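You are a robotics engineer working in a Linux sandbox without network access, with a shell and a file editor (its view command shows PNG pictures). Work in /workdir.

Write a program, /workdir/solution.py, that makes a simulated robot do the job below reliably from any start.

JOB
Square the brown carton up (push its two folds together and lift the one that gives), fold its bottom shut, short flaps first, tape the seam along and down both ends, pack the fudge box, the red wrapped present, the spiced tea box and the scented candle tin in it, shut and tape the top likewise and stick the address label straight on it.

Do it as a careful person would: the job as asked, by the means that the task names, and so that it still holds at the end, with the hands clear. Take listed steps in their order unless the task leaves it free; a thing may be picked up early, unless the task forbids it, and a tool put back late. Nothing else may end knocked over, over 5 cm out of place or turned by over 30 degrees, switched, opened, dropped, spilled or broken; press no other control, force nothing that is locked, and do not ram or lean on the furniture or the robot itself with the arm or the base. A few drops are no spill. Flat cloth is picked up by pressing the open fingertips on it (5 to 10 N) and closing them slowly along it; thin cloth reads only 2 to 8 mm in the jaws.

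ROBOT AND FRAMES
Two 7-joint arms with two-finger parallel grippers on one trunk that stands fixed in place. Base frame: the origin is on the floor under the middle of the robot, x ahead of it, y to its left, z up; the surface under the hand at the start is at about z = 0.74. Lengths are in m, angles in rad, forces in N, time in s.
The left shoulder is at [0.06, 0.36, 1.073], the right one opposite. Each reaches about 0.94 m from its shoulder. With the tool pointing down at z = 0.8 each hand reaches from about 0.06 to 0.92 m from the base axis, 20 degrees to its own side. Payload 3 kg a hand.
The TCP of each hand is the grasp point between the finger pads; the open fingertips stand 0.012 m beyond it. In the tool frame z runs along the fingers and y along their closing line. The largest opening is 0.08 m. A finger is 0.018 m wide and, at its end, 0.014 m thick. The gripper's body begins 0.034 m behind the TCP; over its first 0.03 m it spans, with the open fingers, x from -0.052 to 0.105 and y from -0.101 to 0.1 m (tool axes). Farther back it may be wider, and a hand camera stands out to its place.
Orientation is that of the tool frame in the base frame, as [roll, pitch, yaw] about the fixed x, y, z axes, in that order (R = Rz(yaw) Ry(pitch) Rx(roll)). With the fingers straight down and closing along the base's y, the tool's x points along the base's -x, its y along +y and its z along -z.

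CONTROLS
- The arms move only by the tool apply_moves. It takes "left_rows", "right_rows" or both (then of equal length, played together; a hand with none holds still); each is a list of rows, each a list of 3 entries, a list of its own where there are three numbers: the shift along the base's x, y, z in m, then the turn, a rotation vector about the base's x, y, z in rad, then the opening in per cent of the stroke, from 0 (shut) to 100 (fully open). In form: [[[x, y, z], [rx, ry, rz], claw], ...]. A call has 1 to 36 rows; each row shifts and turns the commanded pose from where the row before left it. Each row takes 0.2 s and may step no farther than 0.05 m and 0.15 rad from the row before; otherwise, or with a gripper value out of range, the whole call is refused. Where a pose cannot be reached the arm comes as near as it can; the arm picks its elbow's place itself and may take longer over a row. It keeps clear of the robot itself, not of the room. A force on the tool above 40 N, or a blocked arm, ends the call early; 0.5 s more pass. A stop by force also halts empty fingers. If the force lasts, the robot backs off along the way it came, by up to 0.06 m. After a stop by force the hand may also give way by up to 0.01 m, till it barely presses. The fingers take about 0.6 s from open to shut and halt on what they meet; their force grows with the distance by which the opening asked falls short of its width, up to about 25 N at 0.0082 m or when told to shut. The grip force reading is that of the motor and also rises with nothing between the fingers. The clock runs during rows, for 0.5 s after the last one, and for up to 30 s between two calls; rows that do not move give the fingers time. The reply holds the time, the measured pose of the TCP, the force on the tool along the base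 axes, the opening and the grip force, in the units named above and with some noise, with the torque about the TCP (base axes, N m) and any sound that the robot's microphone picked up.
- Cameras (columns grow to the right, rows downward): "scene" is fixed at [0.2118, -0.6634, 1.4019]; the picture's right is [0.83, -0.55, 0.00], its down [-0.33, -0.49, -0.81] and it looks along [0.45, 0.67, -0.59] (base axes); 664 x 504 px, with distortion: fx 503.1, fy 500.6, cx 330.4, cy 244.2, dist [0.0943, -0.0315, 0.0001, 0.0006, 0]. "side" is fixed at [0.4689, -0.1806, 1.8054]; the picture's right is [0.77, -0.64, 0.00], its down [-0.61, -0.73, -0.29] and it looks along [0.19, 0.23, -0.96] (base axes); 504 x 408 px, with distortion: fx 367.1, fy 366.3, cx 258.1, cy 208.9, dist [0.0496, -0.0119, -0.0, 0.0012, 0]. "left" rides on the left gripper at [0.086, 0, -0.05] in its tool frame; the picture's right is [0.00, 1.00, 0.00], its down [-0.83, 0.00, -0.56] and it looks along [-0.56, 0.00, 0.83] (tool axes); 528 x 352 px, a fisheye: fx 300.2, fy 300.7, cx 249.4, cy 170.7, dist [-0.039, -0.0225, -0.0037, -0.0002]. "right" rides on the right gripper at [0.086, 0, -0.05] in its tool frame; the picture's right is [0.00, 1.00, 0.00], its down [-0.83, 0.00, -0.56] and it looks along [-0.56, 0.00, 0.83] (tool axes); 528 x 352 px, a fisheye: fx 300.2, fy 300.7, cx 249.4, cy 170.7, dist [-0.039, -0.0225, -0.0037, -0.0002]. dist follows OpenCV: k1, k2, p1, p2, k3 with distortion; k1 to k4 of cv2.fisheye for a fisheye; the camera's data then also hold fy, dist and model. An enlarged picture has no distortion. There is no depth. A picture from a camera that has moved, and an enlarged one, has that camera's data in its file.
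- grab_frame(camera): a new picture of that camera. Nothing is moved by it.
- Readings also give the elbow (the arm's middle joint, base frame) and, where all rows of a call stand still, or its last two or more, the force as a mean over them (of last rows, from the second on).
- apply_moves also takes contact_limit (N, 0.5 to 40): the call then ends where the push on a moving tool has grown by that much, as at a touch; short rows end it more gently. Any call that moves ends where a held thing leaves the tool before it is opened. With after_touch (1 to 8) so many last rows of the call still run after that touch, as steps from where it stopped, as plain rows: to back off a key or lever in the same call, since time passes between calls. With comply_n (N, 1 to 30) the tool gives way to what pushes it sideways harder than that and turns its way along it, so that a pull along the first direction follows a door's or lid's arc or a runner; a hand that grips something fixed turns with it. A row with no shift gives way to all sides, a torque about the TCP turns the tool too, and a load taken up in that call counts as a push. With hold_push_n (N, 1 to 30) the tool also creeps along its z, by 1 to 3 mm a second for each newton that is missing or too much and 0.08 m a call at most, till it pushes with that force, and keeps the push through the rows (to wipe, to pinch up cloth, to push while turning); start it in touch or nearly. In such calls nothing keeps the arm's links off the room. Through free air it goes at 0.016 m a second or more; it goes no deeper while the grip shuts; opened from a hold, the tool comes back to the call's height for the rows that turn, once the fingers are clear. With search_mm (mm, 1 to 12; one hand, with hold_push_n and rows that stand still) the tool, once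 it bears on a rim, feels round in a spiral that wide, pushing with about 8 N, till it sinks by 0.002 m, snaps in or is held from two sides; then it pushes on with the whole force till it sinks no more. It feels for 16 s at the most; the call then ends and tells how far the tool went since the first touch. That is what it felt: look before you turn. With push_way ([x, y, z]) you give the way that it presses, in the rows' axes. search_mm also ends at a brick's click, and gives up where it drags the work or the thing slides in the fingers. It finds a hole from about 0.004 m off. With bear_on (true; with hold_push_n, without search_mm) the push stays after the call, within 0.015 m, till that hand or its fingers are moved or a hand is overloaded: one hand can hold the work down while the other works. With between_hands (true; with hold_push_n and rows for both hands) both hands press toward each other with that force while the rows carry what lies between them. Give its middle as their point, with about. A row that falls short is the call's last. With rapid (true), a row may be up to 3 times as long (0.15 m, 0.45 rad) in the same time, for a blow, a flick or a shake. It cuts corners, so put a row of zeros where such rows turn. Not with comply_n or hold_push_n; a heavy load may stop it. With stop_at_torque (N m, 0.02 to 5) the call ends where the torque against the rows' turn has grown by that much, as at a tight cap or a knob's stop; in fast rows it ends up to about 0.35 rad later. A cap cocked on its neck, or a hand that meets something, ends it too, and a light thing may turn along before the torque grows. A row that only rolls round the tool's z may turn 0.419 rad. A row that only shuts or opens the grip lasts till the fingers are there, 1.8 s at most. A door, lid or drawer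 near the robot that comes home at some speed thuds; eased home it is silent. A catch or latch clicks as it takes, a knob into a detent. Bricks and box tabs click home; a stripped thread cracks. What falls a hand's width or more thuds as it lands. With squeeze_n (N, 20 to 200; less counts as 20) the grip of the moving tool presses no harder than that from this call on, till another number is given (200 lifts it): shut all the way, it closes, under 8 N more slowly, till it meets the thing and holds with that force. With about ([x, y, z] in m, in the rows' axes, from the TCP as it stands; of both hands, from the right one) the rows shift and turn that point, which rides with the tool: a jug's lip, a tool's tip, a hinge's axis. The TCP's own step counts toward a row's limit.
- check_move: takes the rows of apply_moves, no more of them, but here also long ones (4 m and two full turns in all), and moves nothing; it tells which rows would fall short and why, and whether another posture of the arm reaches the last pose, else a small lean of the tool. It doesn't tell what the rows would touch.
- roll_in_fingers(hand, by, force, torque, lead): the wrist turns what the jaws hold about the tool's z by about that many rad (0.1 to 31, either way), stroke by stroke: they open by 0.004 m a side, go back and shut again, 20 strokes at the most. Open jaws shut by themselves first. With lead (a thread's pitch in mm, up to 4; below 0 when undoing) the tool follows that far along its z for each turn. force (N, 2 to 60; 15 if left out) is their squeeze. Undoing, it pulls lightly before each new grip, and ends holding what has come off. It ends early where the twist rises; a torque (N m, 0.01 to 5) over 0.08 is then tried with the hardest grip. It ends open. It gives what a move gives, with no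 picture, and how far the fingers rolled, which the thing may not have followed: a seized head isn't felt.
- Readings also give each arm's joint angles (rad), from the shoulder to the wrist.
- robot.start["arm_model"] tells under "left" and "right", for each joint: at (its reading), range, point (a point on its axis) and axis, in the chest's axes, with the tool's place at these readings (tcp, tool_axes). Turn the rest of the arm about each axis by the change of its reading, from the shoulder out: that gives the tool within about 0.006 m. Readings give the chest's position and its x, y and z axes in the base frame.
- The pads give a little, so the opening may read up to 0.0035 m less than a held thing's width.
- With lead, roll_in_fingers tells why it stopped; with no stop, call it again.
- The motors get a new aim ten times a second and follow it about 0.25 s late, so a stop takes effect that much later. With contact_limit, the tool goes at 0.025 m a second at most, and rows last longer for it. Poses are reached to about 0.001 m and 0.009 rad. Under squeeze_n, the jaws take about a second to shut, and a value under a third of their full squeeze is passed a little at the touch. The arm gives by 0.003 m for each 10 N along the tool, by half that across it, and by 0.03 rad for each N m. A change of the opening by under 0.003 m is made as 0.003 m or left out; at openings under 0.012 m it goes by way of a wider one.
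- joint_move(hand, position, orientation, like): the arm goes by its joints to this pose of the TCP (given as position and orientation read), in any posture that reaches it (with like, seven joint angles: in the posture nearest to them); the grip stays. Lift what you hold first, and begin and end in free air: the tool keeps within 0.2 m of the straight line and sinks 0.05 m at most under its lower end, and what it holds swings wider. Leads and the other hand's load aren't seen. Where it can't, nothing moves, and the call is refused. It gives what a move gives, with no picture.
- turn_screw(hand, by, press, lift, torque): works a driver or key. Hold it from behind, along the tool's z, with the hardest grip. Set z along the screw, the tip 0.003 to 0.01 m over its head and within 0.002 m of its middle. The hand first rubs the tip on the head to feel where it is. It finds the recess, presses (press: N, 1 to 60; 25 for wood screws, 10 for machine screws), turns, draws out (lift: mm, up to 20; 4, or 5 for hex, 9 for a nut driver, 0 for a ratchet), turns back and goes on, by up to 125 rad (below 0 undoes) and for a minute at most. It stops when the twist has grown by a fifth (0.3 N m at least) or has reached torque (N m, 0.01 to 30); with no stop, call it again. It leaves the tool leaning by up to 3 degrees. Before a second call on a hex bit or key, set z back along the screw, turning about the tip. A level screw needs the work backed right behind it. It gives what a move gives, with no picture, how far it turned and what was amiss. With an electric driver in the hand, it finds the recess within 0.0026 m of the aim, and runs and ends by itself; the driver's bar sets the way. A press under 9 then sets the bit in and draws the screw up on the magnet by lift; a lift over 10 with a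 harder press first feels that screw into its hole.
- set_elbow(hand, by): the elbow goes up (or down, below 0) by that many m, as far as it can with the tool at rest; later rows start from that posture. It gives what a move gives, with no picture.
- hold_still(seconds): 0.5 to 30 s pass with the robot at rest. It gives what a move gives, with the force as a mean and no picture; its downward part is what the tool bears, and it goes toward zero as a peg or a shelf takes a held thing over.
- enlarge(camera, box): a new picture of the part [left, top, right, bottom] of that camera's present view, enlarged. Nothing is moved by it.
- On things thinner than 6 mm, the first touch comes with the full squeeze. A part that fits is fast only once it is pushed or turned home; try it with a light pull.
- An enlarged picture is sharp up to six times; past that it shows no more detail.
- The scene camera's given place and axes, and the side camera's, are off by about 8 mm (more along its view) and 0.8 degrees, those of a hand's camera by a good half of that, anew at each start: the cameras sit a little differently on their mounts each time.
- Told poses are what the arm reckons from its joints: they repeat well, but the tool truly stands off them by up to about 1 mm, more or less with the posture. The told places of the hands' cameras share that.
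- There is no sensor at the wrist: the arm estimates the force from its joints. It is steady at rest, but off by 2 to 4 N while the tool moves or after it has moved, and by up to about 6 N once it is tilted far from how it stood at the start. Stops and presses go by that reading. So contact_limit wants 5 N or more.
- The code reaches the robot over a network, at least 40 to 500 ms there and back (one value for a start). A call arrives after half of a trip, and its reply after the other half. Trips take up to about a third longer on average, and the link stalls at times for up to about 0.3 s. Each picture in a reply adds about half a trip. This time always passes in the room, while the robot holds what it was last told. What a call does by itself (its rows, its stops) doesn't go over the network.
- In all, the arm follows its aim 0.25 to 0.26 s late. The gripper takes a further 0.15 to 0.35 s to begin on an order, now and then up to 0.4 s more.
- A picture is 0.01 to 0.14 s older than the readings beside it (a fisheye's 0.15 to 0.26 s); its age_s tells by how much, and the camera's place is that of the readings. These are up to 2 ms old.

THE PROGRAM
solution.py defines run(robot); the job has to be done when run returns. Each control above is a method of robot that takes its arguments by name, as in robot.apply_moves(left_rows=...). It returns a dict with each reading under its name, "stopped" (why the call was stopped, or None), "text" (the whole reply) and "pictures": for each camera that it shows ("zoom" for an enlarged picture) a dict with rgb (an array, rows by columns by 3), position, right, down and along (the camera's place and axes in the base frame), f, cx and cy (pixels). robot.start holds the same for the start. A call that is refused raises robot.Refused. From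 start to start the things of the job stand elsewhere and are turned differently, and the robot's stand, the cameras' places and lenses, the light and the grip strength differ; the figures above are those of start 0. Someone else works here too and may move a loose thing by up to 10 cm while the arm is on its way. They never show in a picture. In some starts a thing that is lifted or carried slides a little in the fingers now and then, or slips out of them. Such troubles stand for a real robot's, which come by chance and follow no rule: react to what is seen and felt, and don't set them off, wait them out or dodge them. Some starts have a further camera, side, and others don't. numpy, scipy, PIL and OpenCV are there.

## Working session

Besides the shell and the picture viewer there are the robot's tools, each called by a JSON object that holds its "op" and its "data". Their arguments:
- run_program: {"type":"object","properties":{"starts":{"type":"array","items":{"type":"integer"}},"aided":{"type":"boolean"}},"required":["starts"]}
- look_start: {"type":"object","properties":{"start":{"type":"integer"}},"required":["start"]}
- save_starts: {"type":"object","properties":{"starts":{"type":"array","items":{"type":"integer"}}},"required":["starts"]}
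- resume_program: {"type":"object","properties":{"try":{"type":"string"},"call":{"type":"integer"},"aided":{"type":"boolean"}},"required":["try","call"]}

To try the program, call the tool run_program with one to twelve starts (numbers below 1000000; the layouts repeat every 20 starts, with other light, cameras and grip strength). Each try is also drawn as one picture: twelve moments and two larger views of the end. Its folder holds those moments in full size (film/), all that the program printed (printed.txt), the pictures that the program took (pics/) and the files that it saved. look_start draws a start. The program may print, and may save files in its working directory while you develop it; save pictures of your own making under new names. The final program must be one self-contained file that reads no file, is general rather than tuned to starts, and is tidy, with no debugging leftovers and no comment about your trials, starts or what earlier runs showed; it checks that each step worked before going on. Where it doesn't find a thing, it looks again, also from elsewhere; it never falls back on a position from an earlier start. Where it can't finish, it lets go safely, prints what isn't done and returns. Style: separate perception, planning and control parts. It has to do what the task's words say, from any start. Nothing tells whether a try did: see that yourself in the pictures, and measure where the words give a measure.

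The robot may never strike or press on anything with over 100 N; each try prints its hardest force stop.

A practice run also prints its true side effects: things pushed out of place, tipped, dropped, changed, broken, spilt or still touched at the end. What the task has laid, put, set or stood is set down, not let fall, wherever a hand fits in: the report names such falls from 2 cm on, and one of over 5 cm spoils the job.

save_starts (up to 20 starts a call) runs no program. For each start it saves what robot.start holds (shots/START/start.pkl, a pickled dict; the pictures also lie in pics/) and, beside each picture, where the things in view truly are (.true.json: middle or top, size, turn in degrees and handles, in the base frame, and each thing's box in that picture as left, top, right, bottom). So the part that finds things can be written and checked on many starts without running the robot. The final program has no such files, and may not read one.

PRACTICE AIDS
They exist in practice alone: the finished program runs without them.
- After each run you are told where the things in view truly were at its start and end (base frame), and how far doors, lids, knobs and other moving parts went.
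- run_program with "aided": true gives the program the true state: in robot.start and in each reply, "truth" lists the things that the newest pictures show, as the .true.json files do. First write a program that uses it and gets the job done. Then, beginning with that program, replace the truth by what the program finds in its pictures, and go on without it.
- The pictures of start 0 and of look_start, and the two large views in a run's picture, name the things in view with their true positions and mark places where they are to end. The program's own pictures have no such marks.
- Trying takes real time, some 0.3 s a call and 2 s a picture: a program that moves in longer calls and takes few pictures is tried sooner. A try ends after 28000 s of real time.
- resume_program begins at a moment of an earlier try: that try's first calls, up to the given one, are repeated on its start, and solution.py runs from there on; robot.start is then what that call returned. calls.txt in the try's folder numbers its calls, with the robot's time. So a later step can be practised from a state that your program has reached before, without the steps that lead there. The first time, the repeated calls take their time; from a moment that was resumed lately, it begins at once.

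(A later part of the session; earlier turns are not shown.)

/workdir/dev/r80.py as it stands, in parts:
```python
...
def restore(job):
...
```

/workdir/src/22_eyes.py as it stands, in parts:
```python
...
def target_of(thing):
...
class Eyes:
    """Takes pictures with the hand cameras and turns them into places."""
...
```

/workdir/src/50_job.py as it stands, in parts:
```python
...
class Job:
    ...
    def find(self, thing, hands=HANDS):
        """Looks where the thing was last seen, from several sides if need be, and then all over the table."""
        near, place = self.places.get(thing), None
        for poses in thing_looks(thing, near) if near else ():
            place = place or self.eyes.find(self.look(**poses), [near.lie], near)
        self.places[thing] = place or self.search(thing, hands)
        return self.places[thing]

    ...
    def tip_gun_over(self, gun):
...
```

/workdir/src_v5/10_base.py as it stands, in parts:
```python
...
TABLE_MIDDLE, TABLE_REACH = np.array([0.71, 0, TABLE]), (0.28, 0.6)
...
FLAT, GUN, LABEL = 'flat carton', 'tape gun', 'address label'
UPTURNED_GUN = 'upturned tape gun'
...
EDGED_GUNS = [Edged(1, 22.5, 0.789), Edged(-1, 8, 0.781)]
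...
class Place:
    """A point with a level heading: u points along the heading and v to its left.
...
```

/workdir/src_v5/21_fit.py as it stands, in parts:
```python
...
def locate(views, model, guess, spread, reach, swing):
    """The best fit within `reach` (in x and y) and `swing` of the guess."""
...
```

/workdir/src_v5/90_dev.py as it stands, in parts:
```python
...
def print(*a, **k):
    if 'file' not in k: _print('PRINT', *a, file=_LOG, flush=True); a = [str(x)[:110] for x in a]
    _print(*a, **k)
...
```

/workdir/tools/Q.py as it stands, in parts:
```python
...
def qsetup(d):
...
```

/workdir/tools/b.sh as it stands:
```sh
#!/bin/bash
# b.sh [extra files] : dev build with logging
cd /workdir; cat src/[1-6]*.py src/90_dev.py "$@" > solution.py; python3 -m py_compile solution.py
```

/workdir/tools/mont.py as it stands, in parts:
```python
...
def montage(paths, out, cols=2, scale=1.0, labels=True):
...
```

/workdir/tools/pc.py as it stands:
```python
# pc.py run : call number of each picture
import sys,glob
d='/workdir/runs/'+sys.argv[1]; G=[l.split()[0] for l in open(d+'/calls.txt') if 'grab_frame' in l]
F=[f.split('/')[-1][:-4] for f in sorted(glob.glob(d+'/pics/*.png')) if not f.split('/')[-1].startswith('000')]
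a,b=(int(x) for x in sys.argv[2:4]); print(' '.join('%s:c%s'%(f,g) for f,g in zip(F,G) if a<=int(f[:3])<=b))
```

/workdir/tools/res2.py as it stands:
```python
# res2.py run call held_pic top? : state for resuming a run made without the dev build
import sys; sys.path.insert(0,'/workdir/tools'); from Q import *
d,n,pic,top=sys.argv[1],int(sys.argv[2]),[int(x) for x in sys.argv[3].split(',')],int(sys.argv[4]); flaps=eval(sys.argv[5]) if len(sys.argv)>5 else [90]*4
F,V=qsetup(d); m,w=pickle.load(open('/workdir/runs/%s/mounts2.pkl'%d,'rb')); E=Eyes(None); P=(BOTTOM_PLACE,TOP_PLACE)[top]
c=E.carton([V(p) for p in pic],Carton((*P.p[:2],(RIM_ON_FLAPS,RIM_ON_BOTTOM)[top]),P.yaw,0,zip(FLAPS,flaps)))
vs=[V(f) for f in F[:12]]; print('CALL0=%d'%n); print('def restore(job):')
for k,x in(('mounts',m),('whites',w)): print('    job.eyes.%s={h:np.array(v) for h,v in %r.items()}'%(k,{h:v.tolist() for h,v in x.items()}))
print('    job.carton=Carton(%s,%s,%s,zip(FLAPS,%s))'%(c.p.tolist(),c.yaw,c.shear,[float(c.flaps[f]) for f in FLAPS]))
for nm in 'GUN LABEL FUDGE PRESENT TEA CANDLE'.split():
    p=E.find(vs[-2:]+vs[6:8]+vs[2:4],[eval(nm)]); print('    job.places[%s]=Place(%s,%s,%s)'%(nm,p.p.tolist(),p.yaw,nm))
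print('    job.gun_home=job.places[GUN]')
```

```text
Trouble: stopped in row 11 (right hand): the held thing left the tool; the commanded pose is now the measured one
Fault: the flaps did not stay shut
Fault: the tape gun does not lie in its place
Trouble: stopped in row 6 (right hand): the held thing left the tool; the commanded pose is now the measured one
Fault: the tape gun does not lie in its place
Trouble: stopped in row 19 (right hand): the held thing left the tool; the commanded pose is now the measured one
Trouble: stopped in row 20 (right hand): the held thing left the tool; the commanded pose is now the measured one
The carton is packed, taped and labelled.

start 93: the program ran to its end; ended at 803 s after 357 calls; force stops 0; side effects: none; picture: runs/113_start93/film.png
truly, at the start (base frame, m): brown carton middle [0.658, -0.059, 0.742], turned -64.0 degrees; fudge box middle [0.627, 0.199, 0.761], turned -2.0 degrees; brown carton inside top [0.618, -0.079, 0.818], turned -64.0 degrees; red wrapped present middle [0.529, 0.293, 0.763], turned 0.0 degrees; spiced tea box middle [0.629, 0.291, 0.765], turned 3.0 degrees; scented candle tin middle [0.529, 0.199, 0.764], turned -90.0 degrees; address label middle [0.742, 0.214, 0.815], turned -82.0 degrees; brown carton back bottom flap middle [0.644, -0.233, 0.751], turned to 0.0 degrees (shut 90.0, open 0.0); brown carton right bottom flap middle [0.663, -0.262, 0.744], turned to -0.0 degrees (shut 90.0, open 0.0); brown carton back wall middle [0.724, -0.193, 0.751], turned to 178.0 degrees (shut 90.0, open 0.0); brown carton front bottom flap middle [0.578, -0.098, 0.742], turned to 0.0 degrees (shut 90.0, open 0.0); brown carton right wall middle [0.74, -0.225, 0.744],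 turned to 2.0 degrees (shut 90.0, open 0.0); brown carton left bottom flap middle [0.566, -0.065, 0.748], turned to 0.0 degrees (shut 90.0, open 0.0); plywood mat middle [0.579, 0.245, 0.743], turned -90.0 degrees; brown carton left wall middle [0.642, -0.027, 0.748], turned to 2.0 degrees (shut 90.0, open 0.0); brown carton back top flap middle [0.804, -0.154, 0.751], turned to 0.0 degrees (shut 90.0, open 0.0)
truly, at the end (base frame, m): brown carton middle [0.597, -0.013, 0.792], turned -9.0 degrees; fudge box middle [0.654, -0.103, 0.762], turned -100.0 degrees; brown carton inside top [0.584, -0.089, 0.748], turned -9.0 degrees; red wrapped present middle [0.523, -0.082, 0.764], turned -98.0 degrees; spiced tea box middle [0.585, -0.114, 0.762], turned -99.0 degrees; scented candle tin middle [0.594, -0.048, 0.762], turned 171.0 degrees; address label middle [0.59, -0.055, 0.845], turned -99.0 degrees; plywood mat middle [0.579, 0.245, 0.743], turned -90.0 degrees; red tape gun middle [0.645, -0.415, 0.769], turned 8.0 degrees; brown carton back top flap middle [0.583, -0.128, 0.843], turned to 90.2 degrees (shut 90.0, open 0.0); brown carton back wall middle [0.577, -0.166, 0.792], turned to 92.1 degrees (shut 90.0, open 0.0); sponge middle [0.28, 0.588, 0.876]; brown carton left top flap middle [0.514, -0.077, 0.839], turned to 90.0 degrees (shut 90.0, open 0.0); brown carton right top flap middle [0.66, -0.103, 0.839], turned to 90.0 degrees (shut 90.0, open 0.0); label feeder middle [0.768, 0.217, 0.777], turned -82.0 degrees; brown carton front top flap middle [0.591, -0.051, 0.843], turned to 90.3 degrees (shut 90.0, open 0.0)
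truly, parts that move: brown carton back bottom flap turns from 90 (shut) to 0 (open) degrees: 0 at the start, -62.4 to 90.3 on the way, 90 at the end; brown carton right bottom flap turns from 90 (shut) to 0 (open) degrees: -0 at the start, -0 to 123.1 on the way, 89.7 at the end; brown carton back wall turns from 90 (shut) to 0 (open) degrees: 178 at the start, 45 to 178 on the way, 92.1 at the end; brown carton front bottom flap turns from 90 (shut) to 0 (open) degrees: 0 at the start, -79 to 90.3 on the way, 90 at the end; brown carton right wall turns from 90 (shut) to 0 (open) degrees: 2 at the start, 2 to 135 on the way, 87.9 at the end; brown carton left bottom flap turns from 90 (shut) to 0 (open) degrees: 0 at the start, 0 to 125 on the way, 89.7 at the end; brown carton left wall turns from 90 (shut) to 0 (open) degrees: 2 at the start, 2 to 135 on the way, 87.9 at the end; brown carton back top flap turns from 90 (shut) to 0 (open) degrees: 0 at the start, -62.5 to 90.3 on the way, 90.2 at the end
Trouble: stopped in row 5 (right hand): the held thing left the tool; the commanded pose is now the measured one
Fault: the flaps did not stay shut
The carton is packed, taped and labelled.

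start 94: the program ran to its end; ended at 740 s after 315 calls; force stops 0; side effects: none; picture: runs/113_start94/film.png
truly, at the start (base frame, m): brown carton middle [0.622, -0.09, 0.742], turned -118.0 degrees; fudge box middle [0.642, 0.206, 0.761], turned 5.0 degrees; brown carton inside top [0.583, -0.069, 0.818], turned -118.0 degrees; red wrapped present middle [0.533, 0.288, 0.763], turned 7.0 degrees; spiced tea box middle [0.632, 0.298, 0.765], turned 10.0 degrees; scented candle tin middle [0.544, 0.194, 0.764], turned -83.0 degrees; address label middle [0.753, 0.185, 0.815], turned -80.0 degrees; brown carton left top flap middle [0.714, -0.099, 0.748], turned to 0.0 degrees (shut 90.0, open 0.0); brown carton front top flap middle [0.701, -0.132, 0.742], turned to 0.0 degrees (shut 90.0, open 0.0); brown carton left wall middle [0.639, -0.059, 0.748], turned to 2.0 degrees (shut 90.0, open 0.0); brown carton back top flap middle [0.631, -0.264, 0.751], turned to 0.0 degrees (shut 90.0, open 0.0); brown carton back wall middle [0.552, -0.222, 0.751], turned to 178.0 degrees (shut 90.0, open 0.0); brown carton left bottom flap middle [0.564, -0.019, 0.748], turned to 0.0 degrees (shut 90.0, open 0.0); brown carton front bottom flap middle [0.544, -0.048, 0.742], turned to 0.0 degrees (shut 90.0, open 0.0); brown carton right top flap middle [0.611, -0.293, 0.744], turned to -0.0 degrees (shut 90.0, open 0.0); brown carton right wall middle [0.536, -0.254, 0.744], turned to 2.0 degrees (shut 90.0, open 0.0)
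truly, at the end (base frame, m): brown carton middle [0.601, -0.014, 0.792], turned -9.0 degrees; fudge box middle [0.658, -0.102, 0.762], turned -100.0 degrees; brown carton inside top [0.589, -0.09, 0.748], turned -9.0 degrees; red wrapped present middle [0.526, -0.084, 0.764], turned -99.0 degrees; spiced tea box middle [0.59, -0.115, 0.762], turned -99.0 degrees; scented candle tin middle [0.6, -0.048, 0.762], turned 178.0 degrees; address label middle [0.597, -0.056, 0.845], turned -99.0 degrees; red tape gun middle [0.629, -0.416, 0.769], turned 7.0 degrees; plywood mat middle [0.588, 0.246, 0.743], turned -83.0 degrees; brown carton back top flap middle [0.589, -0.129, 0.843], turned to 90.2 degrees (shut 90.0, open 0.0); brown carton back wall middle [0.583, -0.167, 0.792], turned to 92.5 degrees (shut 90.0, open 0.0); sponge middle [0.28, 0.588, 0.876]; brown carton left top flap middle [0.519, -0.078, 0.839], turned to 90.0 degrees (shut 90.0, open 0.0); brown carton right top flap middle [0.664, -0.104, 0.839], turned to 90.0 degrees (shut 90.0, open 0.0); brown carton front top flap middle [0.595, -0.052, 0.843], turned to 90.3 degrees (shut 90.0, open 0.0); label feeder middle [0.778, 0.19, 0.777], turned -80.0 degrees
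truly, parts that move: brown carton left top flap turns from 90 (shut) to 0 (open) degrees: 0 at the start, -66.8 to 124.7 on the way, 90 at the end; brown carton front top flap turns from 90 (shut) to 0 (open) degrees: 0 at the start, -78.6 to 90.3 on the way, 90.3 at the end; brown carton left wall turns from 90 (shut) to 0 (open) degrees: 2 at the start, 2 to 134.5 on the way, 87.5 at the end; brown carton back top flap turns from 90 (shut) to 0 (open) degrees: 0 at the start, -62.2 to 90.3 on the way, 90.2 at the end; brown carton back wall turns from 90 (shut) to 0 (open) degrees: 178 at the start, 45.5 to 178 on the way, 92.5 at the end; brown carton left bottom flap turns from 90 (shut) to 0 (open) degrees: 0 at the start, 0 to 126.2 on the way, 89.7 at the end; brown carton front bottom flap turns from 90 (shut) to 0 (open) degrees: 0 at the start, -79.3 to 90.3 on the way, 90 at the end; brown carton right top flap turns from 90 (shut) to 0 (open) degrees: -0 at the start, -65.3 to 123 on the way, 90 at the end
The carton is packed, taped and labelled.

start 95: the program ran to its end; ended at 792 s after 352 calls; force stops 0; side effects: none; picture: runs/113_start95/film.png
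truly, at the start (base frame, m): brown carton middle [0.668, -0.062, 0.742], turned -78.0 degrees; fudge box middle [0.627, 0.2, 0.761], turned -5.0 degrees; brown carton inside top [0.625, -0.071, 0.818], turned -78.0 degrees; red wrapped present middle [0.535, 0.3, 0.763], turned -3.0 degrees; spiced tea box middle [0.635, 0.292, 0.765], turned 0.0 degrees; scented candle tin middle [0.53, 0.206, 0.764], turned -93.0 degrees; address label middle [0.748, 0.225, 0.815], turned -92.0 degrees; brown carton back bottom flap middle [0.613, -0.227, 0.751], turned to 0.0 degrees (shut 90.0, open 0.0); brown carton back wall middle [0.7, -0.209, 0.751], turned to 178.0 degrees (shut 90.0, open 0.0); brown carton front bottom flap middle [0.581, -0.081, 0.742], turned to 0.0 degrees (shut 90.0, open 0.0); plywood mat middle [0.582, 0.249, 0.743], turned -93.0 degrees; brown carton left bottom flap middle [0.578, -0.045, 0.748], turned to 0.0 degrees (shut 90.0, open 0.0); brown carton left wall middle [0.661, -0.028, 0.748], turned to 2.0 degrees (shut 90.0, open 0.0); brown carton back top flap middle [0.787, -0.19, 0.751], turned to 0.0 degrees (shut 90.0, open 0.0); brown carton front top flap middle [0.755, -0.043, 0.742], turned to 0.0 degrees (shut 90.0, open 0.0); brown carton left top flap middle [0.744, -0.01, 0.748], turned to 0.0 degrees (shut 90.0, open 0.0)
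truly, at the end (base frame, m): brown carton middle [0.594, 0.0, 0.792], turned -6.0 degrees; fudge box middle [0.658, -0.088, 0.762], turned -95.0 degrees; red wrapped present middle [0.523, -0.073, 0.764], turned -93.0 degrees; spiced tea box middle [0.586, -0.1, 0.762], turned -95.0 degrees; scented candle tin middle [0.594, -0.034, 0.762], turned 171.0 degrees; address label middle [0.595, -0.041, 0.845], turned -95.0 degrees; red tape gun middle [0.63, -0.422, 0.769], turned 8.0 degrees; plywood mat middle [0.582, 0.249, 0.743], turned -93.0 degrees; brown carton back top flap middle [0.589, -0.116, 0.843], turned to 90.2 degrees (shut 90.0, open 0.0); brown carton back wall middle [0.585, -0.154, 0.792], turned to 92.5 degrees (shut 90.0, open 0.0); sponge middle [0.28, 0.588, 0.876]; brown carton left top flap middle [0.517, -0.068, 0.839], turned to 90.0 degrees (shut 90.0, open 0.0); label feeder middle [0.774, 0.224, 0.777], turned -92.0 degrees; brown carton right top flap middle [0.663, -0.086, 0.839], turned to 90.0 degrees (shut 90.0, open 0.0); brown carton front top flap middle [0.59, -0.038, 0.843], turned to 90.3 degrees (shut 90.0, open 0.0); brown carton left wall middle [0.478, -0.066, 0.792], turned to 87.5 degrees (shut 90.0, open 0.0)
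truly, parts that move: brown carton back bottom flap turns from 90 (shut) to 0 (open) degrees: 0 at the start, -62.4 to 90.3 on the way, 90 at the end; brown carton back wall turns from 90 (shut) to 0 (open) degrees: 178 at the start, 45 to 178 on the way, 92.5 at the end; brown carton front bottom flap turns from 90 (shut) to 0 (open) degrees: 0 at the start, -79.1 to 90.3 on the way, 90 at the end; brown carton left bottom flap turns from 90 (shut) to 0 (open) degrees: 0 at the start, 0 to 126 on the way, 89.7 at the end; brown carton left wall turns from 90 (shut) to 0 (open) degrees: 2 at the start, 2 to 135 on the way, 87.5 at the end; brown carton back top flap turns from 90 (shut) to 0 (open) degrees: 0 at the start, -62.2 to 90.3 on the way, 90.2 at the end; brown carton front top flap turns from 90 (shut) to 0 (open) degrees: 0 at the start, -79.5 to 90.3 on the way, 90.3 at the end; brown carton left top flap turns from 90 (shut) to 0 (open) degrees: 0 at the start, -65.8 to 124.8 on the way, 90 at the end
Trouble: stopped in row 5 (right hand): the held thing left the tool; the commanded pose is now the measured one
Fault: the flaps did not stay shut
The carton is packed, taped and labelled.

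start 96: the program ran to its end; ended at 757 s after 315 calls; force stops 0; side effects: none; picture: runs/113_start96/film.png
truly, at the start (base frame, m): brown carton middle [0.62, -0.084, 0.742], turned -79.0 degrees; fudge box middle [0.645, 0.207, 0.761], turned -8.0 degrees; brown carton inside top [0.576, -0.092, 0.818], turned -79.0 degrees; red wrapped present middle [0.557, 0.31, 0.763], turned -6.0 degrees; spiced tea box middle [0.657, 0.298, 0.765], turned -3.0 degrees; scented candle tin middle [0.548, 0.217, 0.764], turned -96.0 degrees; address label middle [0.773, 0.224, 0.815], turned -79.0 degrees; plywood mat middle [0.602, 0.257, 0.743], turned -96.0 degrees; brown carton back bottom flap middle [0.561, -0.248, 0.751], turned to 0.0 degrees (shut 90.0, open 0.0); brown carton right bottom flap middle [0.572, -0.281, 0.744], turned to -0.0 degrees (shut 90.0, open 0.0); brown carton front bottom flap middle [0.533, -0.1, 0.742], turned to 0.0 degrees (shut 90.0, open 0.0); brown carton back wall middle [0.648, -0.231, 0.751], turned to 178.0 degrees (shut 90.0, open 0.0); brown carton left bottom flap middle [0.53, -0.065, 0.748], turned to 0.0 degrees (shut 90.0, open 0.0); brown carton left wall middle [0.613, -0.049, 0.748], turned to 2.0 degrees (shut 90.0, open 0.0); brown carton back top flap middle [0.736, -0.214, 0.751], turned to 0.0 degrees (shut 90.0, open 0.0); brown carton right top flap middle [0.739, -0.249, 0.744], turned to -0.0 degrees (shut 90.0, open 0.0)
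truly, at the end (base frame, m): brown carton middle [0.6, -0.01, 0.792], turned -9.0 degrees; fudge box middle [0.66, -0.1, 0.762], turned -100.0 degrees; brown carton inside top [0.588, -0.086, 0.748], turned -9.0 degrees; red wrapped present middle [0.528, -0.078, 0.764], turned -101.0 degrees; spiced tea box middle [0.589, -0.108, 0.762], turned -99.0 degrees; scented candle tin middle [0.599, -0.042, 0.762], turned 165.0 degrees; address label middle [0.6, -0.052, 0.845], turned -99.0 degrees; red tape gun middle [0.639, -0.412, 0.769], turned 5.0 degrees; plywood mat middle [0.602, 0.257, 0.743], turned -96.0 degrees; brown carton back top flap middle [0.589, -0.125, 0.843], turned to 90.2 degrees (shut 90.0, open 0.0); brown carton back wall middle [0.583, -0.163, 0.792], turned to 92.5 degrees (shut 90.0, open 0.0); sponge middle [0.28, 0.588, 0.876]; brown carton left top flap middle [0.519, -0.074, 0.839], turned to 90.0 degrees (shut 90.0, open 0.0); brown carton right top flap middle [0.664, -0.1, 0.839], turned to 90.0 degrees (shut 90.0, open 0.0); brown carton front top flap middle [0.594, -0.048, 0.843], turned to 90.3 degrees (shut 90.0, open 0.0); label feeder middle [0.799, 0.229, 0.777], turned -79.0 degrees
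truly, parts that move: brown carton back bottom flap turns from 90 (shut) to 0 (open) degrees: 0 at the start, -62.5 to 90.3 on the way, 90 at the end; brown carton right bottom flap turns from 90 (shut) to 0 (open) degrees: -0 at the start, -0 to 122.8 on the way, 89.7 at the end; brown carton front bottom flap turns from 90 (shut) to 0 (open) degrees: 0 at the start, -79.7 to 90.3 on the way, 90 at the end; brown carton back wall turns from 90 (shut) to 0 (open) degrees: 178 at the start, 45 to 178 on the way, 92.5 at the end; brown carton left bottom flap turns from 90 (shut) to 0 (open) degrees: 0 at the start, 0 to 124.1 on the way, 89.7 at the end; brown carton left wall turns from 90 (shut) to 0 (open) degrees: 2 at the start, 2 to 135 on the way, 87.5 at the end; brown carton back top flap turns from 90 (shut) to 0 (open) degrees: 0 at the start, -62.4 to 90.3 on the way, 90.2 at the end; brown carton right top flap turns from 90 (shut) to 0 (open) degrees: -0 at the start, -65.4 to 124.8 on the way, 90 at the end
The carton is packed, taped and labelled.

start 97: the program ran to its end; ended at 576 s after 272 calls; force stops 0; side effects: parcel on the floor; picture: runs/113_start97/film.png
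truly, at the start (base frame, m): brown carton middle [0.635, -0.058, 0.742], turned -113.0 degrees; fudge box middle [0.627, 0.199, 0.761], turned -2.0 degrees; brown carton inside top [0.594, -0.041, 0.818], turned -113.0 degrees; red wrapped present middle [0.529, 0.293, 0.763], turned 0.0 degrees; spiced tea box middle [0.629, 0.291, 0.765], turned 3.0 degrees; scented candle tin middle [0.529, 0.199, 0.764], turned -90.0 degrees; address label middle [0.754, 0.205, 0.815], turned -86.0 degrees; plywood mat middle [0.579, 0.245, 0.743], turned -90.0 degrees; brown carton back top flap middle [0.658, -0.231, 0.751], turned to 0.0 degrees (shut 90.0, open 0.0); brown carton back wall middle [0.576, -0.196, 0.751], turned to 178.0 degrees (shut 90.0, open 0.0); brown carton right top flap middle [0.641, -0.262, 0.744], turned to -0.0 degrees (shut 90.0, open 0.0); brown carton right wall middle [0.563, -0.229, 0.744], turned to 2.0 degrees (shut 90.0, open 0.0); brown carton front top flap middle [0.717, -0.093, 0.742], turned to 0.0 degrees (shut 90.0, open 0.0); brown carton left top flap middle [0.727, -0.059, 0.748], turned to 0.0 degrees (shut 90.0, open 0.0); brown carton left wall middle [0.648, -0.026, 0.748], turned to 2.0 degrees (shut 90.0, open 0.0); brown carton back bottom flap middle [0.494, -0.162, 0.751], turned to 0.0 degrees (shut 90.0, open 0.0)
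truly, at the end (base frame, m): brown carton middle [0.326, -0.184, 0.113], turned -87.0 degrees; fudge box middle [0.627, 0.199, 0.761], turned -2.0 degrees; brown carton inside top [0.286, -0.263, 0.114], turned -87.0 degrees; red wrapped present middle [0.529, 0.293, 0.763], turned 0.0 degrees; spiced tea box middle [0.629, 0.291, 0.765], turned 3.0 degrees; scented candle tin middle [0.529, 0.199, 0.764], turned -90.0 degrees; address label middle [0.754, 0.205, 0.815], turned -86.0 degrees; plywood mat middle [0.579, 0.245, 0.743], turned -90.0 degrees; red tape gun middle [0.654, -0.415, 0.769], turned 5.0 degrees; sponge middle [0.28, 0.588, 0.876]; label feeder middle [0.78, 0.207, 0.777], turned -86.0 degrees
truly, parts that move: brown carton back top flap turns from 90 (shut) to 0 (open) degrees: 0 at the start, -0.4 to 2.2 on the way, 1.4 at the end; brown carton back wall turns from 90 (shut) to 0 (open) degrees: 178 at the start, 45.1 to 178 on the way, 92.3 at the end; brown carton right top flap turns from 90 (shut) to 0 (open) degrees: -0 at the start, -0 to 0.1 on the way, 0.1 at the end; brown carton right wall turns from 90 (shut) to 0 (open) degrees: 2 at the start, 2 to 134.9 on the way, 87.7 at the end; brown carton front top flap turns from 90 (shut) to 0 (open) degrees: 0 at the start, -0.3 to 2.8 on the way, 0 at the end; brown carton left top flap turns from 90 (shut) to 0 (open) degrees: 0 at the start, 0 to 0 on the way, -0 at the end; brown carton left wall turns from 90 (shut) to 0 (open) degrees: 2 at the start, 2 to 134.9 on the way, 87.7 at the end; brown carton back bottom flap turns from 90 (shut) to 0 (open) degrees: 0 at the start, -62.4 to 90.3 on the way, 40.8 at the end
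Trouble: stopped in row 18 (right hand): the held thing left the tool; the commanded pose is now the measured one
Fault: the flaps did not stay shut
Trouble: the tape gun was not found
Fault: the flaps did not stay shut
Fault: the tape gun does not lie in its place
Trouble: the standing carton was not found
Fault: the standing carton was not found
Trouble: the long flaps are not down
Fault: the standing carton was not found
Trouble: the long flaps are not down
Fault: the standing carton was not found
Stopped: the standing carton was not found.
Not done: shut and tape the bottom, turn the carton over, open the top, pack the fudge box, pack the red wrapped present, pack the spiced tea box, pack the scented candle tin, shut and tape the top, stick the label on, put the tape gun back.

start 98: the program ran to its end; ended at 736 s after 310 calls; force stops 0; side effects: none; picture: runs/113_start98/film.png
truly, at the start (base frame, m): brown carton middle [0.616, -0.059, 0.742], turned -63.0 degrees; fudge box middle [0.64, 0.199, 0.761], turned 4.0 degrees; brown carton inside top [0.576, -0.079, 0.818], turned -63.0 degrees; red wrapped present middle [0.533, 0.283, 0.763], turned 6.0 degrees; spiced tea box middle [0.633, 0.291, 0.765], turned 9.0 degrees; scented candle tin middle [0.543, 0.189, 0.764], turned -84.0 degrees; address label middle [0.778, 0.179, 0.815], turned -64.0 degrees; brown carton back bottom flap middle [0.605, -0.233, 0.751], turned to 0.0 degrees (shut 90.0, open 0.0); brown carton back wall middle [0.684, -0.192, 0.751], turned to 178.0 degrees (shut 90.0, open 0.0); brown carton right bottom flap middle [0.624, -0.262, 0.744], turned to -0.0 degrees (shut 90.0, open 0.0); brown carton right wall middle [0.7, -0.224, 0.744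], turned to 2.0 degrees (shut 90.0, open 0.0); brown carton back top flap middle [0.763, -0.152, 0.751], turned to 0.0 degrees (shut 90.0, open 0.0); plywood mat middle [0.588, 0.24, 0.743], turned -84.0 degrees; brown carton right top flap middle [0.776, -0.185, 0.744], turned to -0.0 degrees (shut 90.0, open 0.0); brown carton front bottom flap middle [0.537, -0.099, 0.742], turned to 0.0 degrees (shut 90.0, open 0.0); brown carton left bottom flap middle [0.524, -0.066, 0.748], turned to 0.0 degrees (shut 90.0, open 0.0)
truly, at the end (base frame, m): brown carton middle [0.595, -0.008, 0.792], turned -8.0 degrees; fudge box middle [0.651, -0.098, 0.762], turned -98.0 degrees; brown carton inside top [0.584, -0.084, 0.748], turned -8.0 degrees; red wrapped present middle [0.521, -0.078, 0.764], turned -96.0 degrees; spiced tea box middle [0.583, -0.108, 0.762], turned -98.0 degrees; scented candle tin middle [0.592, -0.041, 0.762], turned 178.0 degrees; address label middle [0.591, -0.05, 0.845], turned -98.0 degrees; red tape gun middle [0.625, -0.418, 0.769], turned 10.0 degrees; plywood mat middle [0.588, 0.24, 0.743], turned -84.0 degrees; brown carton back top flap middle [0.583, -0.123, 0.843], turned to 90.2 degrees (shut 90.0, open 0.0); brown carton back wall middle [0.578, -0.161, 0.792], turned to 91.6 degrees (shut 90.0, open 0.0); sponge middle [0.28, 0.588, 0.876]; brown carton left top flap middle [0.513, -0.074, 0.839], turned to 90.0 degrees (shut 90.0, open 0.0); brown carton right top flap middle [0.659, -0.095, 0.839], turned to 90.0 degrees (shut 90.0, open 0.0); brown carton front top flap middle [0.59, -0.046, 0.843], turned to 90.3 degrees (shut 90.0, open 0.0); brown carton left wall middle [0.476, -0.07, 0.792], turned to 88.4 degrees (shut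 90.0, open 0.0)
truly, parts that move: brown carton back bottom flap turns from 90 (shut) to 0 (open) degrees: 0 at the start, -62.2 to 90.3 on the way, 90 at the end; brown carton back wall turns from 90 (shut) to 0 (open) degrees: 178 at the start, 45.1 to 178 on the way, 91.6 at the end; brown carton right bottom flap turns from 90 (shut) to 0 (open) degrees: -0 at the start, -0 to 124.3 on the way, 89.7 at the end; brown carton right wall turns from 90 (shut) to 0 (open) degrees: 2 at the start, 2 to 134.9 on the way, 88.4 at the end; brown carton back top flap turns from 90 (shut) to 0 (open) degrees: 0 at the start, -62.4 to 90.3 on the way, 90.2 at the end; brown carton right top flap turns from 90 (shut) to 0 (open) degrees: -0 at the start, -66.1 to 122.1 on the way, 90 at the end; brown carton front bottom flap turns from 90 (shut) to 0 (open) degrees: 0 at the start, -79.1 to 90.3 on the way, 90 at the end; brown carton left bottom flap turns from 90 (shut) to 0 (open) degrees: 0 at the start, 0 to 123.4 on the way, 89.7 at the end
The carton is packed, taped and labelled.

start 99: the program ran to its end; ended at 792 s after 314 calls; force stops 0; side effects: none; picture: runs/113_start99/film.png
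truly, at the start (base frame, m): brown carton middle [0.664, -0.072, 0.742], turned -104.0 degrees; fudge box middle [0.627, 0.199, 0.761], turned -2.0 degrees; brown carton inside top [0.62, -0.061, 0.818], turned -104.0 degrees; red wrapped present middle [0.529, 0.293, 0.763], turned 0.0 degrees; spiced tea box middle [0.629, 0.291, 0.765], turned 3.0 degrees; scented candle tin middle [0.529, 0.199, 0.764], turned -90.0 degrees; address label middle [0.733, 0.211, 0.815], turned -89.0 degrees; plywood mat middle [0.579, 0.245, 0.743], turned -90.0 degrees; brown carton back wall middle [0.626, -0.218, 0.751], turned to 178.0 degrees (shut 90.0, open 0.0); brown carton back top flap middle [0.712, -0.24, 0.751], turned to 0.0 degrees (shut 90.0, open 0.0); brown carton left wall middle [0.672, -0.038, 0.748], turned to 2.0 degrees (shut 90.0, open 0.0); brown carton front top flap middle [0.75, -0.094, 0.742], turned to 0.0 degrees (shut 90.0, open 0.0); brown carton left top flap middle [0.755, -0.059, 0.748], turned to 0.0 degrees (shut 90.0, open 0.0); brown carton right wall middle [0.618, -0.252, 0.744], turned to 2.0 degrees (shut 90.0, open 0.0); label feeder middle [0.759, 0.212, 0.777], turned -89.0 degrees; brown carton back bottom flap middle [0.54, -0.195, 0.751], turned to 0.0 degrees (shut 90.0, open 0.0)
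truly, at the end (base frame, m): brown carton middle [0.594, -0.014, 0.792], turned -9.0 degrees; fudge box middle [0.651, -0.101, 0.762], turned -99.0 degrees; brown carton inside top [0.583, -0.09, 0.748], turned -9.0 degrees; red wrapped present middle [0.519, -0.083, 0.764], turned -98.0 degrees; spiced tea box middle [0.582, -0.113, 0.762], turned -99.0 degrees; scented candle tin middle [0.592, -0.047, 0.762], turned 171.0 degrees; address label middle [0.591, -0.057, 0.845], turned -98.0 degrees; red tape gun middle [0.626, -0.417, 0.769], turned 11.0 degrees; plywood mat middle [0.579, 0.245, 0.743], turned -90.0 degrees; brown carton back top flap middle [0.583, -0.129, 0.843], turned to 90.2 degrees (shut 90.0, open 0.0); brown carton back wall middle [0.577, -0.167, 0.792], turned to 92.5 degrees (shut 90.0, open 0.0); sponge middle [0.28, 0.588, 0.876]; brown carton left top flap middle [0.513, -0.078, 0.839], turned to 90.0 degrees (shut 90.0, open 0.0); brown carton right top flap middle [0.658, -0.103, 0.839], turned to 90.0 degrees (shut 90.0, open 0.0); label feeder middle [0.758, 0.212, 0.777], turned -89.0 degrees; brown carton front top flap middle [0.588, -0.052, 0.843], turned to 90.3 degrees (shut 90.0, open 0.0)
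truly, parts that move: brown carton back wall turns from 90 (shut) to 0 (open) degrees: 178 at the start, 45 to 178 on the way, 92.5 at the end; brown carton back top flap turns from 90 (shut) to 0 (open) degrees: 0 at the start, -63.5 to 90.3 on the way, 90.2 at the end; brown carton left wall turns from 90 (shut) to 0 (open) degrees: 2 at the start, 2 to 135 on the way, 87.5 at the end; brown carton front top flap turns from 90 (shut) to 0 (open) degrees: 0 at the start, -79 to 90.3 on the way, 90.3 at the end; brown carton left top flap turns from 90 (shut) to 0 (open) degrees: 0 at the start, -65.4 to 123.4 on the way, 90 at the end; brown carton right wall turns from 90 (shut) to 0 (open) degrees: 2 at the start, 2 to 135 on the way, 87.5 at the end; brown carton back bottom flap turns from 90 (shut) to 0 (open) degrees: 0 at the start, -62.8 to 90.3 on the way, 90 at the end; brown carton right bottom flap turns from 90 (shut) to 0 (open) degrees: -0 at the start, -0 to 123.7 on the way, 89.7 at the end
The carton is packed, taped and labelled.

start 100: the program ran to its end; ended at 765 s after 313 calls; force stops 0; side effects: none; picture: runs/113_start100/film.png
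truly, at the start (base frame, m): brown carton middle [0.653, -0.055, 0.742], turned -70.0 degrees; fudge box middle [0.62, 0.207, 0.761], turned -6.0 degrees; brown carton inside top [0.611, -0.07, 0.818], turned -70.0 degrees; red wrapped present middle [0.528, 0.307, 0.763], turned -4.0 degrees; spiced tea box middle [0.628, 0.299, 0.765], turned -1.0 degrees; scented candle tin middle [0.522, 0.213, 0.764], turned -94.0 degrees; address label middle [0.736, 0.219, 0.815], turned -101.0 degrees; brown carton back bottom flap middle [0.622, -0.226, 0.751], turned to 0.0 degrees (shut 90.0, open 0.0); brown carton front bottom flap middle [0.57, -0.086, 0.742], turned to 0.0 degrees (shut 90.0, open 0.0); brown carton left bottom flap middle [0.561, -0.052, 0.748], turned to 0.0 degrees (shut 90.0, open 0.0); brown carton right bottom flap middle [0.638, -0.258, 0.744], turned to -0.0 degrees (shut 90.0, open 0.0); brown carton back wall middle [0.705, -0.195, 0.751], turned to 178.0 degrees (shut 90.0, open 0.0); brown carton left wall middle [0.641, -0.022, 0.748], turned to 2.0 degrees (shut 90.0, open 0.0); brown carton back top flap middle [0.789, -0.164, 0.751], turned to 0.0 degrees (shut 90.0, open 0.0); plywood mat middle [0.575, 0.256, 0.743], turned -94.0 degrees; red tape gun middle [0.648, -0.417, 0.769], turned 10.0 degrees
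truly, at the end (base frame, m): brown carton middle [0.595, -0.011, 0.792], turned -9.0 degrees; fudge box middle [0.651, -0.1, 0.762], turned -100.0 degrees; red wrapped present middle [0.52, -0.082, 0.764], turned -100.0 degrees; spiced tea box middle [0.582, -0.111, 0.762], turned -99.0 degrees; scented candle tin middle [0.593, -0.045, 0.762], turned 167.0 degrees; address label middle [0.593, -0.052, 0.845], turned -99.0 degrees; plywood mat middle [0.575, 0.256, 0.743], turned -94.0 degrees; red tape gun middle [0.648, -0.418, 0.769], turned 10.0 degrees; brown carton back top flap middle [0.583, -0.126, 0.843], turned to 90.2 degrees (shut 90.0, open 0.0); brown carton back wall middle [0.577, -0.164, 0.792], turned to 92.5 degrees (shut 90.0, open 0.0); sponge middle [0.28, 0.588, 0.876]; brown carton left top flap middle [0.513, -0.075, 0.839], turned to 90.0 degrees (shut 90.0, open 0.0); label feeder middle [0.761, 0.214, 0.777], turned -101.0 degrees; brown carton right top flap middle [0.658, -0.101, 0.839], turned to 90.0 degrees (shut 90.0, open 0.0); brown carton front top flap middle [0.589, -0.049, 0.843], turned to 90.3 degrees (shut 90.0, open 0.0); brown carton left wall middle [0.475, -0.07, 0.792], turned to 87.5 degrees (shut 90.0, open 0.0)
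truly, parts that move: brown carton back bottom flap turns from 90 (shut) to 0 (open) degrees: 0 at the start, -62.2 to 90.3 on the way, 90 at the end; brown carton front bottom flap turns from 90 (shut) to 0 (open) degrees: 0 at the start, -79.2 to 90.3 on the way, 90 at the end; brown carton left bottom flap turns from 90 (shut) to 0 (open) degrees: 0 at the start, 0 to 125.7 on the way, 89.7 at the end; brown carton right bottom flap turns from 90 (shut) to 0 (open) degrees: -0 at the start, -0 to 123.4 on the way, 89.7 at the end; brown carton back wall turns from 90 (shut) to 0 (open) degrees: 178 at the start, 45.4 to 178 on the way, 92.5 at the end; brown carton left wall turns from 90 (shut) to 0 (open) degrees: 2 at the start, 2 to 134.6 on the way, 87.5 at the end; brown carton back top flap turns from 90 (shut) to 0 (open) degrees: 0 at the start, -62.6 to 90.3 on the way, 90.2 at the end; brown carton left top flap turns from 90 (shut) to 0 (open) degrees: 0 at the start, -66.3 to 123.3 on the way, 90 at the end
The carton is packed, taped and labelled.

start 101: the program ran to its end; ended at 1014 s after 463 calls; force stops 0; side effects: none; picture: runs/113_start101/film.png
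truly, at the start (base frame, m): brown carton middle [0.631, -0.094, 0.742], turned -76.0 degrees; fudge box middle [0.65, 0.204, 0.761], turned 5.0 degrees; brown carton inside top [0.588, -0.104, 0.818], turned -76.0 degrees; red wrapped present middle [0.54, 0.284, 0.763], turned 7.0 degrees; spiced tea box middle [0.64, 0.296, 0.765], turned 10.0 degrees; scented candle tin middle [0.552, 0.191, 0.764], turned -83.0 degrees; address label middle [0.764, 0.203, 0.815], turned -104.0 degrees; brown carton back wall middle [0.667, -0.239, 0.751], turned to 178.0 degrees (shut 90.0, open 0.0); plywood mat middle [0.596, 0.243, 0.743], turned -83.0 degrees; brown carton back top flap middle [0.753, -0.218, 0.751], turned to 0.0 degrees (shut 90.0, open 0.0); brown carton back bottom flap middle [0.581, -0.261, 0.751], turned to 0.0 degrees (shut 90.0, open 0.0); brown carton left wall middle [0.623, -0.06, 0.748], turned to 2.0 degrees (shut 90.0, open 0.0); brown carton front top flap middle [0.718, -0.073, 0.742], turned to 0.0 degrees (shut 90.0, open 0.0); brown carton right top flap middle [0.758, -0.253, 0.744], turned to -0.0 degrees (shut 90.0, open 0.0); brown carton front bottom flap middle [0.545, -0.115, 0.742], turned to 0.0 degrees (shut 90.0, open 0.0); brown carton right bottom flap middle [0.593, -0.294, 0.744], turned to -0.0 degrees (shut 90.0, open 0.0)
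truly, at the end (base frame, m): brown carton middle [0.6, -0.015, 0.792], turned -10.0 degrees; fudge box middle [0.655, -0.105, 0.762], turned -101.0 degrees; brown carton inside top [0.587, -0.09, 0.748], turned -10.0 degrees; red wrapped present middle [0.524, -0.083, 0.764], turned -102.0 degrees; spiced tea box middle [0.586, -0.116, 0.762], turned -100.0 degrees; scented candle tin middle [0.598, -0.051, 0.762], turned 178.0 degrees; address label middle [0.595, -0.054, 0.845], turned -100.0 degrees; red tape gun middle [0.653, -0.42, 0.769], turned 10.0 degrees; plywood mat middle [0.596, 0.243, 0.743], turned -83.0 degrees; brown carton back top flap middle [0.587, -0.13, 0.843], turned to 90.2 degrees (shut 90.0, open 0.0); brown carton back wall middle [0.58, -0.167, 0.792], turned to 92.5 degrees (shut 90.0, open 0.0); sponge middle [0.28, 0.588, 0.876]; brown carton left top flap middle [0.518, -0.077, 0.839], turned to 90.0 degrees (shut 90.0, open 0.0); brown carton right top flap middle [0.662, -0.105, 0.839], turned to 90.0 degrees (shut 90.0, open 0.0); brown carton front top flap middle [0.594, -0.052, 0.843], turned to 90.3 degrees (shut 90.0, open 0.0); brown carton left wall middle [0.48, -0.072, 0.792], turned to 87.5 degrees (shut 90.0, open 0.0)
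truly, parts that move: brown carton back wall turns from 90 (shut) to 0 (open) degrees: 178 at the start, 45.5 to 178 on the way, 92.5 at the end; brown carton back top flap turns from 90 (shut) to 0 (open) degrees: 0 at the start, -62.9 to 90.3 on the way, 90.2 at the end; brown carton back bottom flap turns from 90 (shut) to 0 (open) degrees: 0 at the start, -62.3 to 90.3 on the way, 90 at the end; brown carton left wall turns from 90 (shut) to 0 (open) degrees: 2 at the start, 2 to 134.5 on the way, 87.5 at the end; brown carton front top flap turns from 90 (shut) to 0 (open) degrees: 0 at the start, -77.9 to 90.3 on the way, 90.3 at the end; brown carton right top flap turns from 90 (shut) to 0 (open) degrees: -0 at the start, -67.1 to 122.6 on the way, 90 at the end; brown carton front bottom flap turns from 90 (shut) to 0 (open) degrees: 0 at the start, -79.6 to 90.3 on the way, 90 at the end; brown carton right bottom flap turns from 90 (shut) to 0 (open) degrees: -0 at the start, -0 to 122.6 on the way, 89.7 at the end
Trouble: a pose was out of reach
Fault: there is no tape on the near end and the far end
Trouble: a pose was out of reach
Fault: there is no tape on the near end and the far end
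The carton is packed, taped and labelled.
```

```bash
cd /workdir; python3 tools/pc.py 113_start97 100 270; python3 - <<'E'
import glob,sys
sys.path.insert(0,'/workdir/tools'); from mont import montage
F=sorted(glob.glob('/workdir/runs/113_start97/film/*.png'))
montage(F[5:11],'/tmp/m.png',3,0.7)
E
```

```text
107_right:c85 109_right:c87 111_right:c89 122_left:c98 123_right:c99 126_left:c102 127_right:c103 129_right:c105 132_right:c107 134_right:c109 137_right:c111 146_right:c120 149_right:c122 151_right:c124 162_right:c134 164_right:c136 167_right:c138 169_right:c140 171_right:c142 176_left:c146 177_right:c147 179_left:c149 180_right:c150 182_right:c152 184_right:c154 187_right:c156 189_right:c158 198_right:c166 200_right:c168 202_right:c170 205_right:c172 207_right:c174 218_right:c184 228_right:c193 230_left:c195 231_right:c196 233_left:c198 234_right:c199 238_left:c203 239_right:c204 241_left:c206 242_right:c207 245_left:c209 246_right:c210 248_right:c212 263_right:c226 265_right:c228 269_left:c232 270_right:c233
```

View /tmp/m.png

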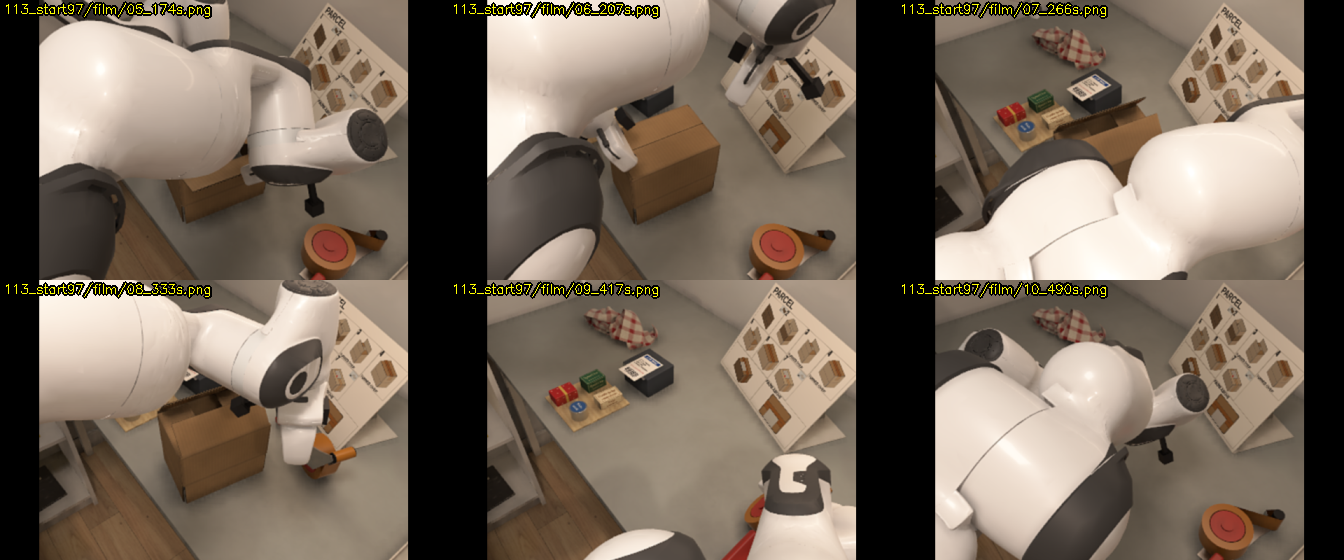

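```bash
cd /workdir; python3 - <<'E'
import glob,sys
sys.path.insert(0,'/workdir/tools'); from mont import montage
d='/workdir/runs/113_start97/pics/%s.png'
montage([d%x for x in ('129_right','137_right','146_right','151_right','180_right','187_right','205_right','207_right','218_right')],'/tmp/m.png',3,0.8)
E
sed -n 174,196p runs/113_start97/calls.txt | sed 's/ s apply_moves/a/; s/ s grab_frame/g/' | tr '\n' ';'
```

```text
174 397.1g;175 402.4a;176 404.0a;177 406.5a;178 411.9a;179 413.5a;180 416.9a;181 418.6a;182 420.8a;183 424.6a;184 424.8g;185 428.9a;186 430.3 s set_elbow;187 431.8a;188 434.2a;189 436.4a;190 439.5a;191 442.7a;192 443.6a;193 443.7g;194 447.4a;195 447.5g;196 447.8g;
```

View /tmp/m.png

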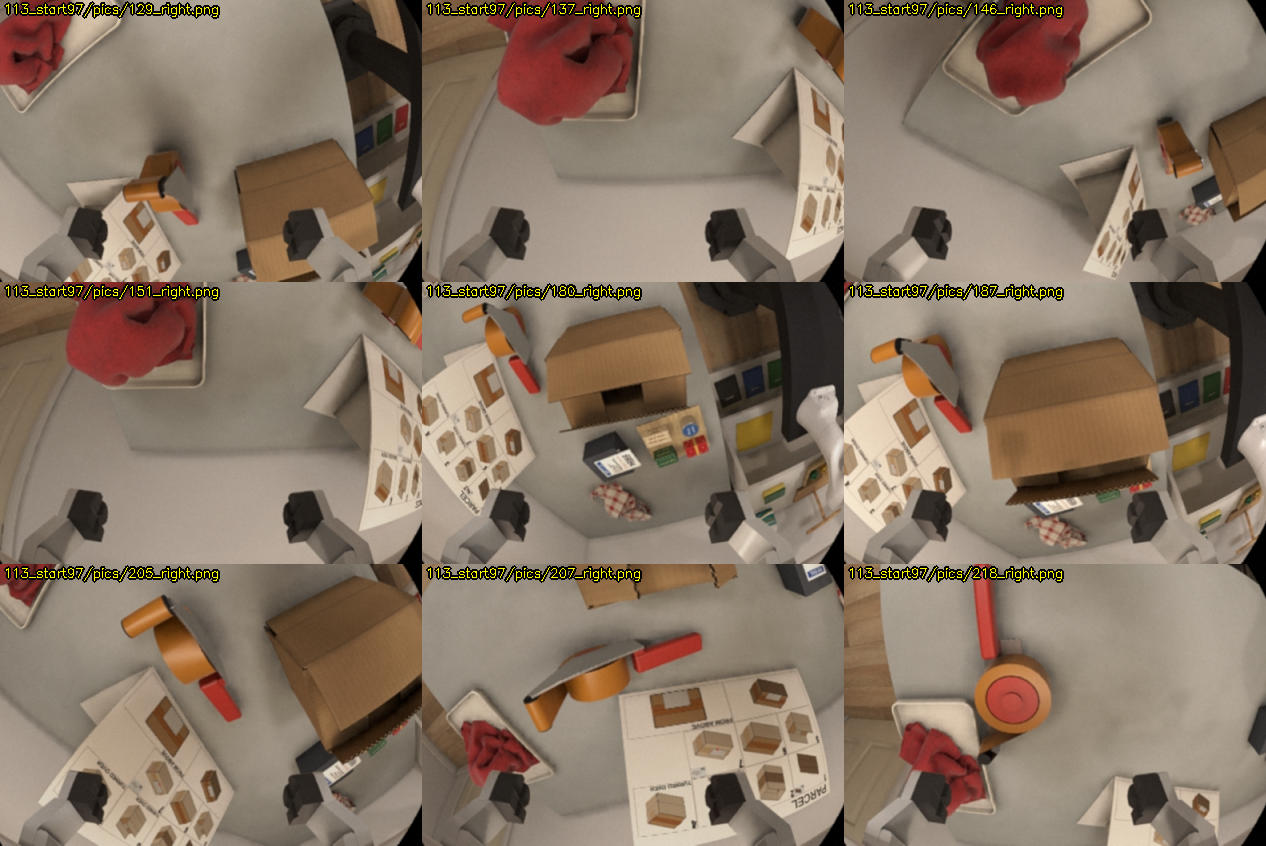

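```bash
cd /workdir; cat > /tmp/a.py <<'E'
import sys; sys.path.insert(0,'/workdir/tools'); from Q import *
F,V=qsetup('113_start97'); E=Eyes(None)
def show(ns,near=None,**k):
    for lie in [GUN,UPTURNED_GUN]+EDGED_GUNS:
        t=target_of(lie); m,r=(near,0.04) if near is not None else (TABLE_MIDDLE,TABLE_REACH)
        s=locate([V(n) for n in ns],t.model,(m[0],m[1],t.level,0),(0.01,0.01,t.depth,5),r,180); print(ns,getattr(lie,'side',lie),np.round(s.pose,2),round(s.edges,2),round(s.colour,2))
show([132,134,137]); show([162,164,167]); show([187,189,198])
g=E.find([V(n) for n in (202,205,207)],EDGED_GUNS,Place((0.85,-0.2,0.78),0),least=0.5); print(g.p,g.yaw,g.lie)
E
python3 /tmp/a.py; python3 tools/res2.py 113_start97 174 179,180 0 "[63,63,45,45]" > dev/r97.py; cat >> dev/r97.py <<'E'
LIMIT=12
def main(job,steps):
    restore(job); WATCH.add('red tape gun'); job.tip_gun_over(GUN_AT)
E
```

```text
[132, 134, 137] tape gun [   0.78   -0.58    0.77 -157.77] 0.44 0.62
[132, 134, 137] upturned tape gun [   0.78   -0.52    0.77 -177.3 ] 0.56 0.56
[132, 134, 137] 1 [   0.82   -0.22    0.78 -109.26] 0.64 1.0
[132, 134, 137] -1 [   0.82   -0.22    0.77 -111.43] 0.48 0.64
[162, 164, 167] tape gun [   0.79   -0.58    0.77 -166.86] 0.39 0.8
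[162, 164, 167] upturned tape gun [   0.74   -0.57    0.77 -157.92] 0.37 0.64
[162, 164, 167] 1 [   0.8    -0.2     0.8  -118.94] 0.54 0.58
[162, 164, 167] -1 [   0.83   -0.21    0.78 -105.22] 0.33 0.61
[187, 189, 198] tape gun [ 0.86 -0.59  0.77 10.15] 0.36 1.0
[187, 189, 198] upturned tape gun [   0.79   -0.58    0.76 -147.54] 0.42 0.56
[187, 189, 198] 1 [   0.82   -0.22    0.79 -107.27] 0.54 0.75
[187, 189, 198] -1 [   0.82   -0.22    0.77 -107.37] 0.45 0.66
[ 0.82 -0.22  0.79] -108.66626610402218 Edged(side=1, pitch=22.5, level=0.789)
```

```bash
cd /workdir; echo "GUN_AT=Place((0.82,-0.22,0.789),-108.7,EDGED_GUNS[0])" >> dev/r97.py; cat > /tmp/a.py <<'E'
import sys; sys.path.insert(0,'/workdir/tools'); from Q import *
F,V=qsetup('113_start97'); E=Eyes(None)
g=E.find([V(n) for n in (202,205,207)],EDGED_GUNS,Place((0.85,-0.2,0.78),0),least=0.5); print('GUN_AT=Place(%s,%s,EDGED_GUNS[0])'%(g.p.tolist(),g.yaw))
E
python3 /tmp/a.py >> dev/r97.py; tail -1 dev/r97.py; tools/b.sh dev/r97.py
```

```text
GUN_AT=Place([0.8199780237837253, -0.21638932148347492, 0.789],-108.66626610402218,EDGED_GUNS[0])
```

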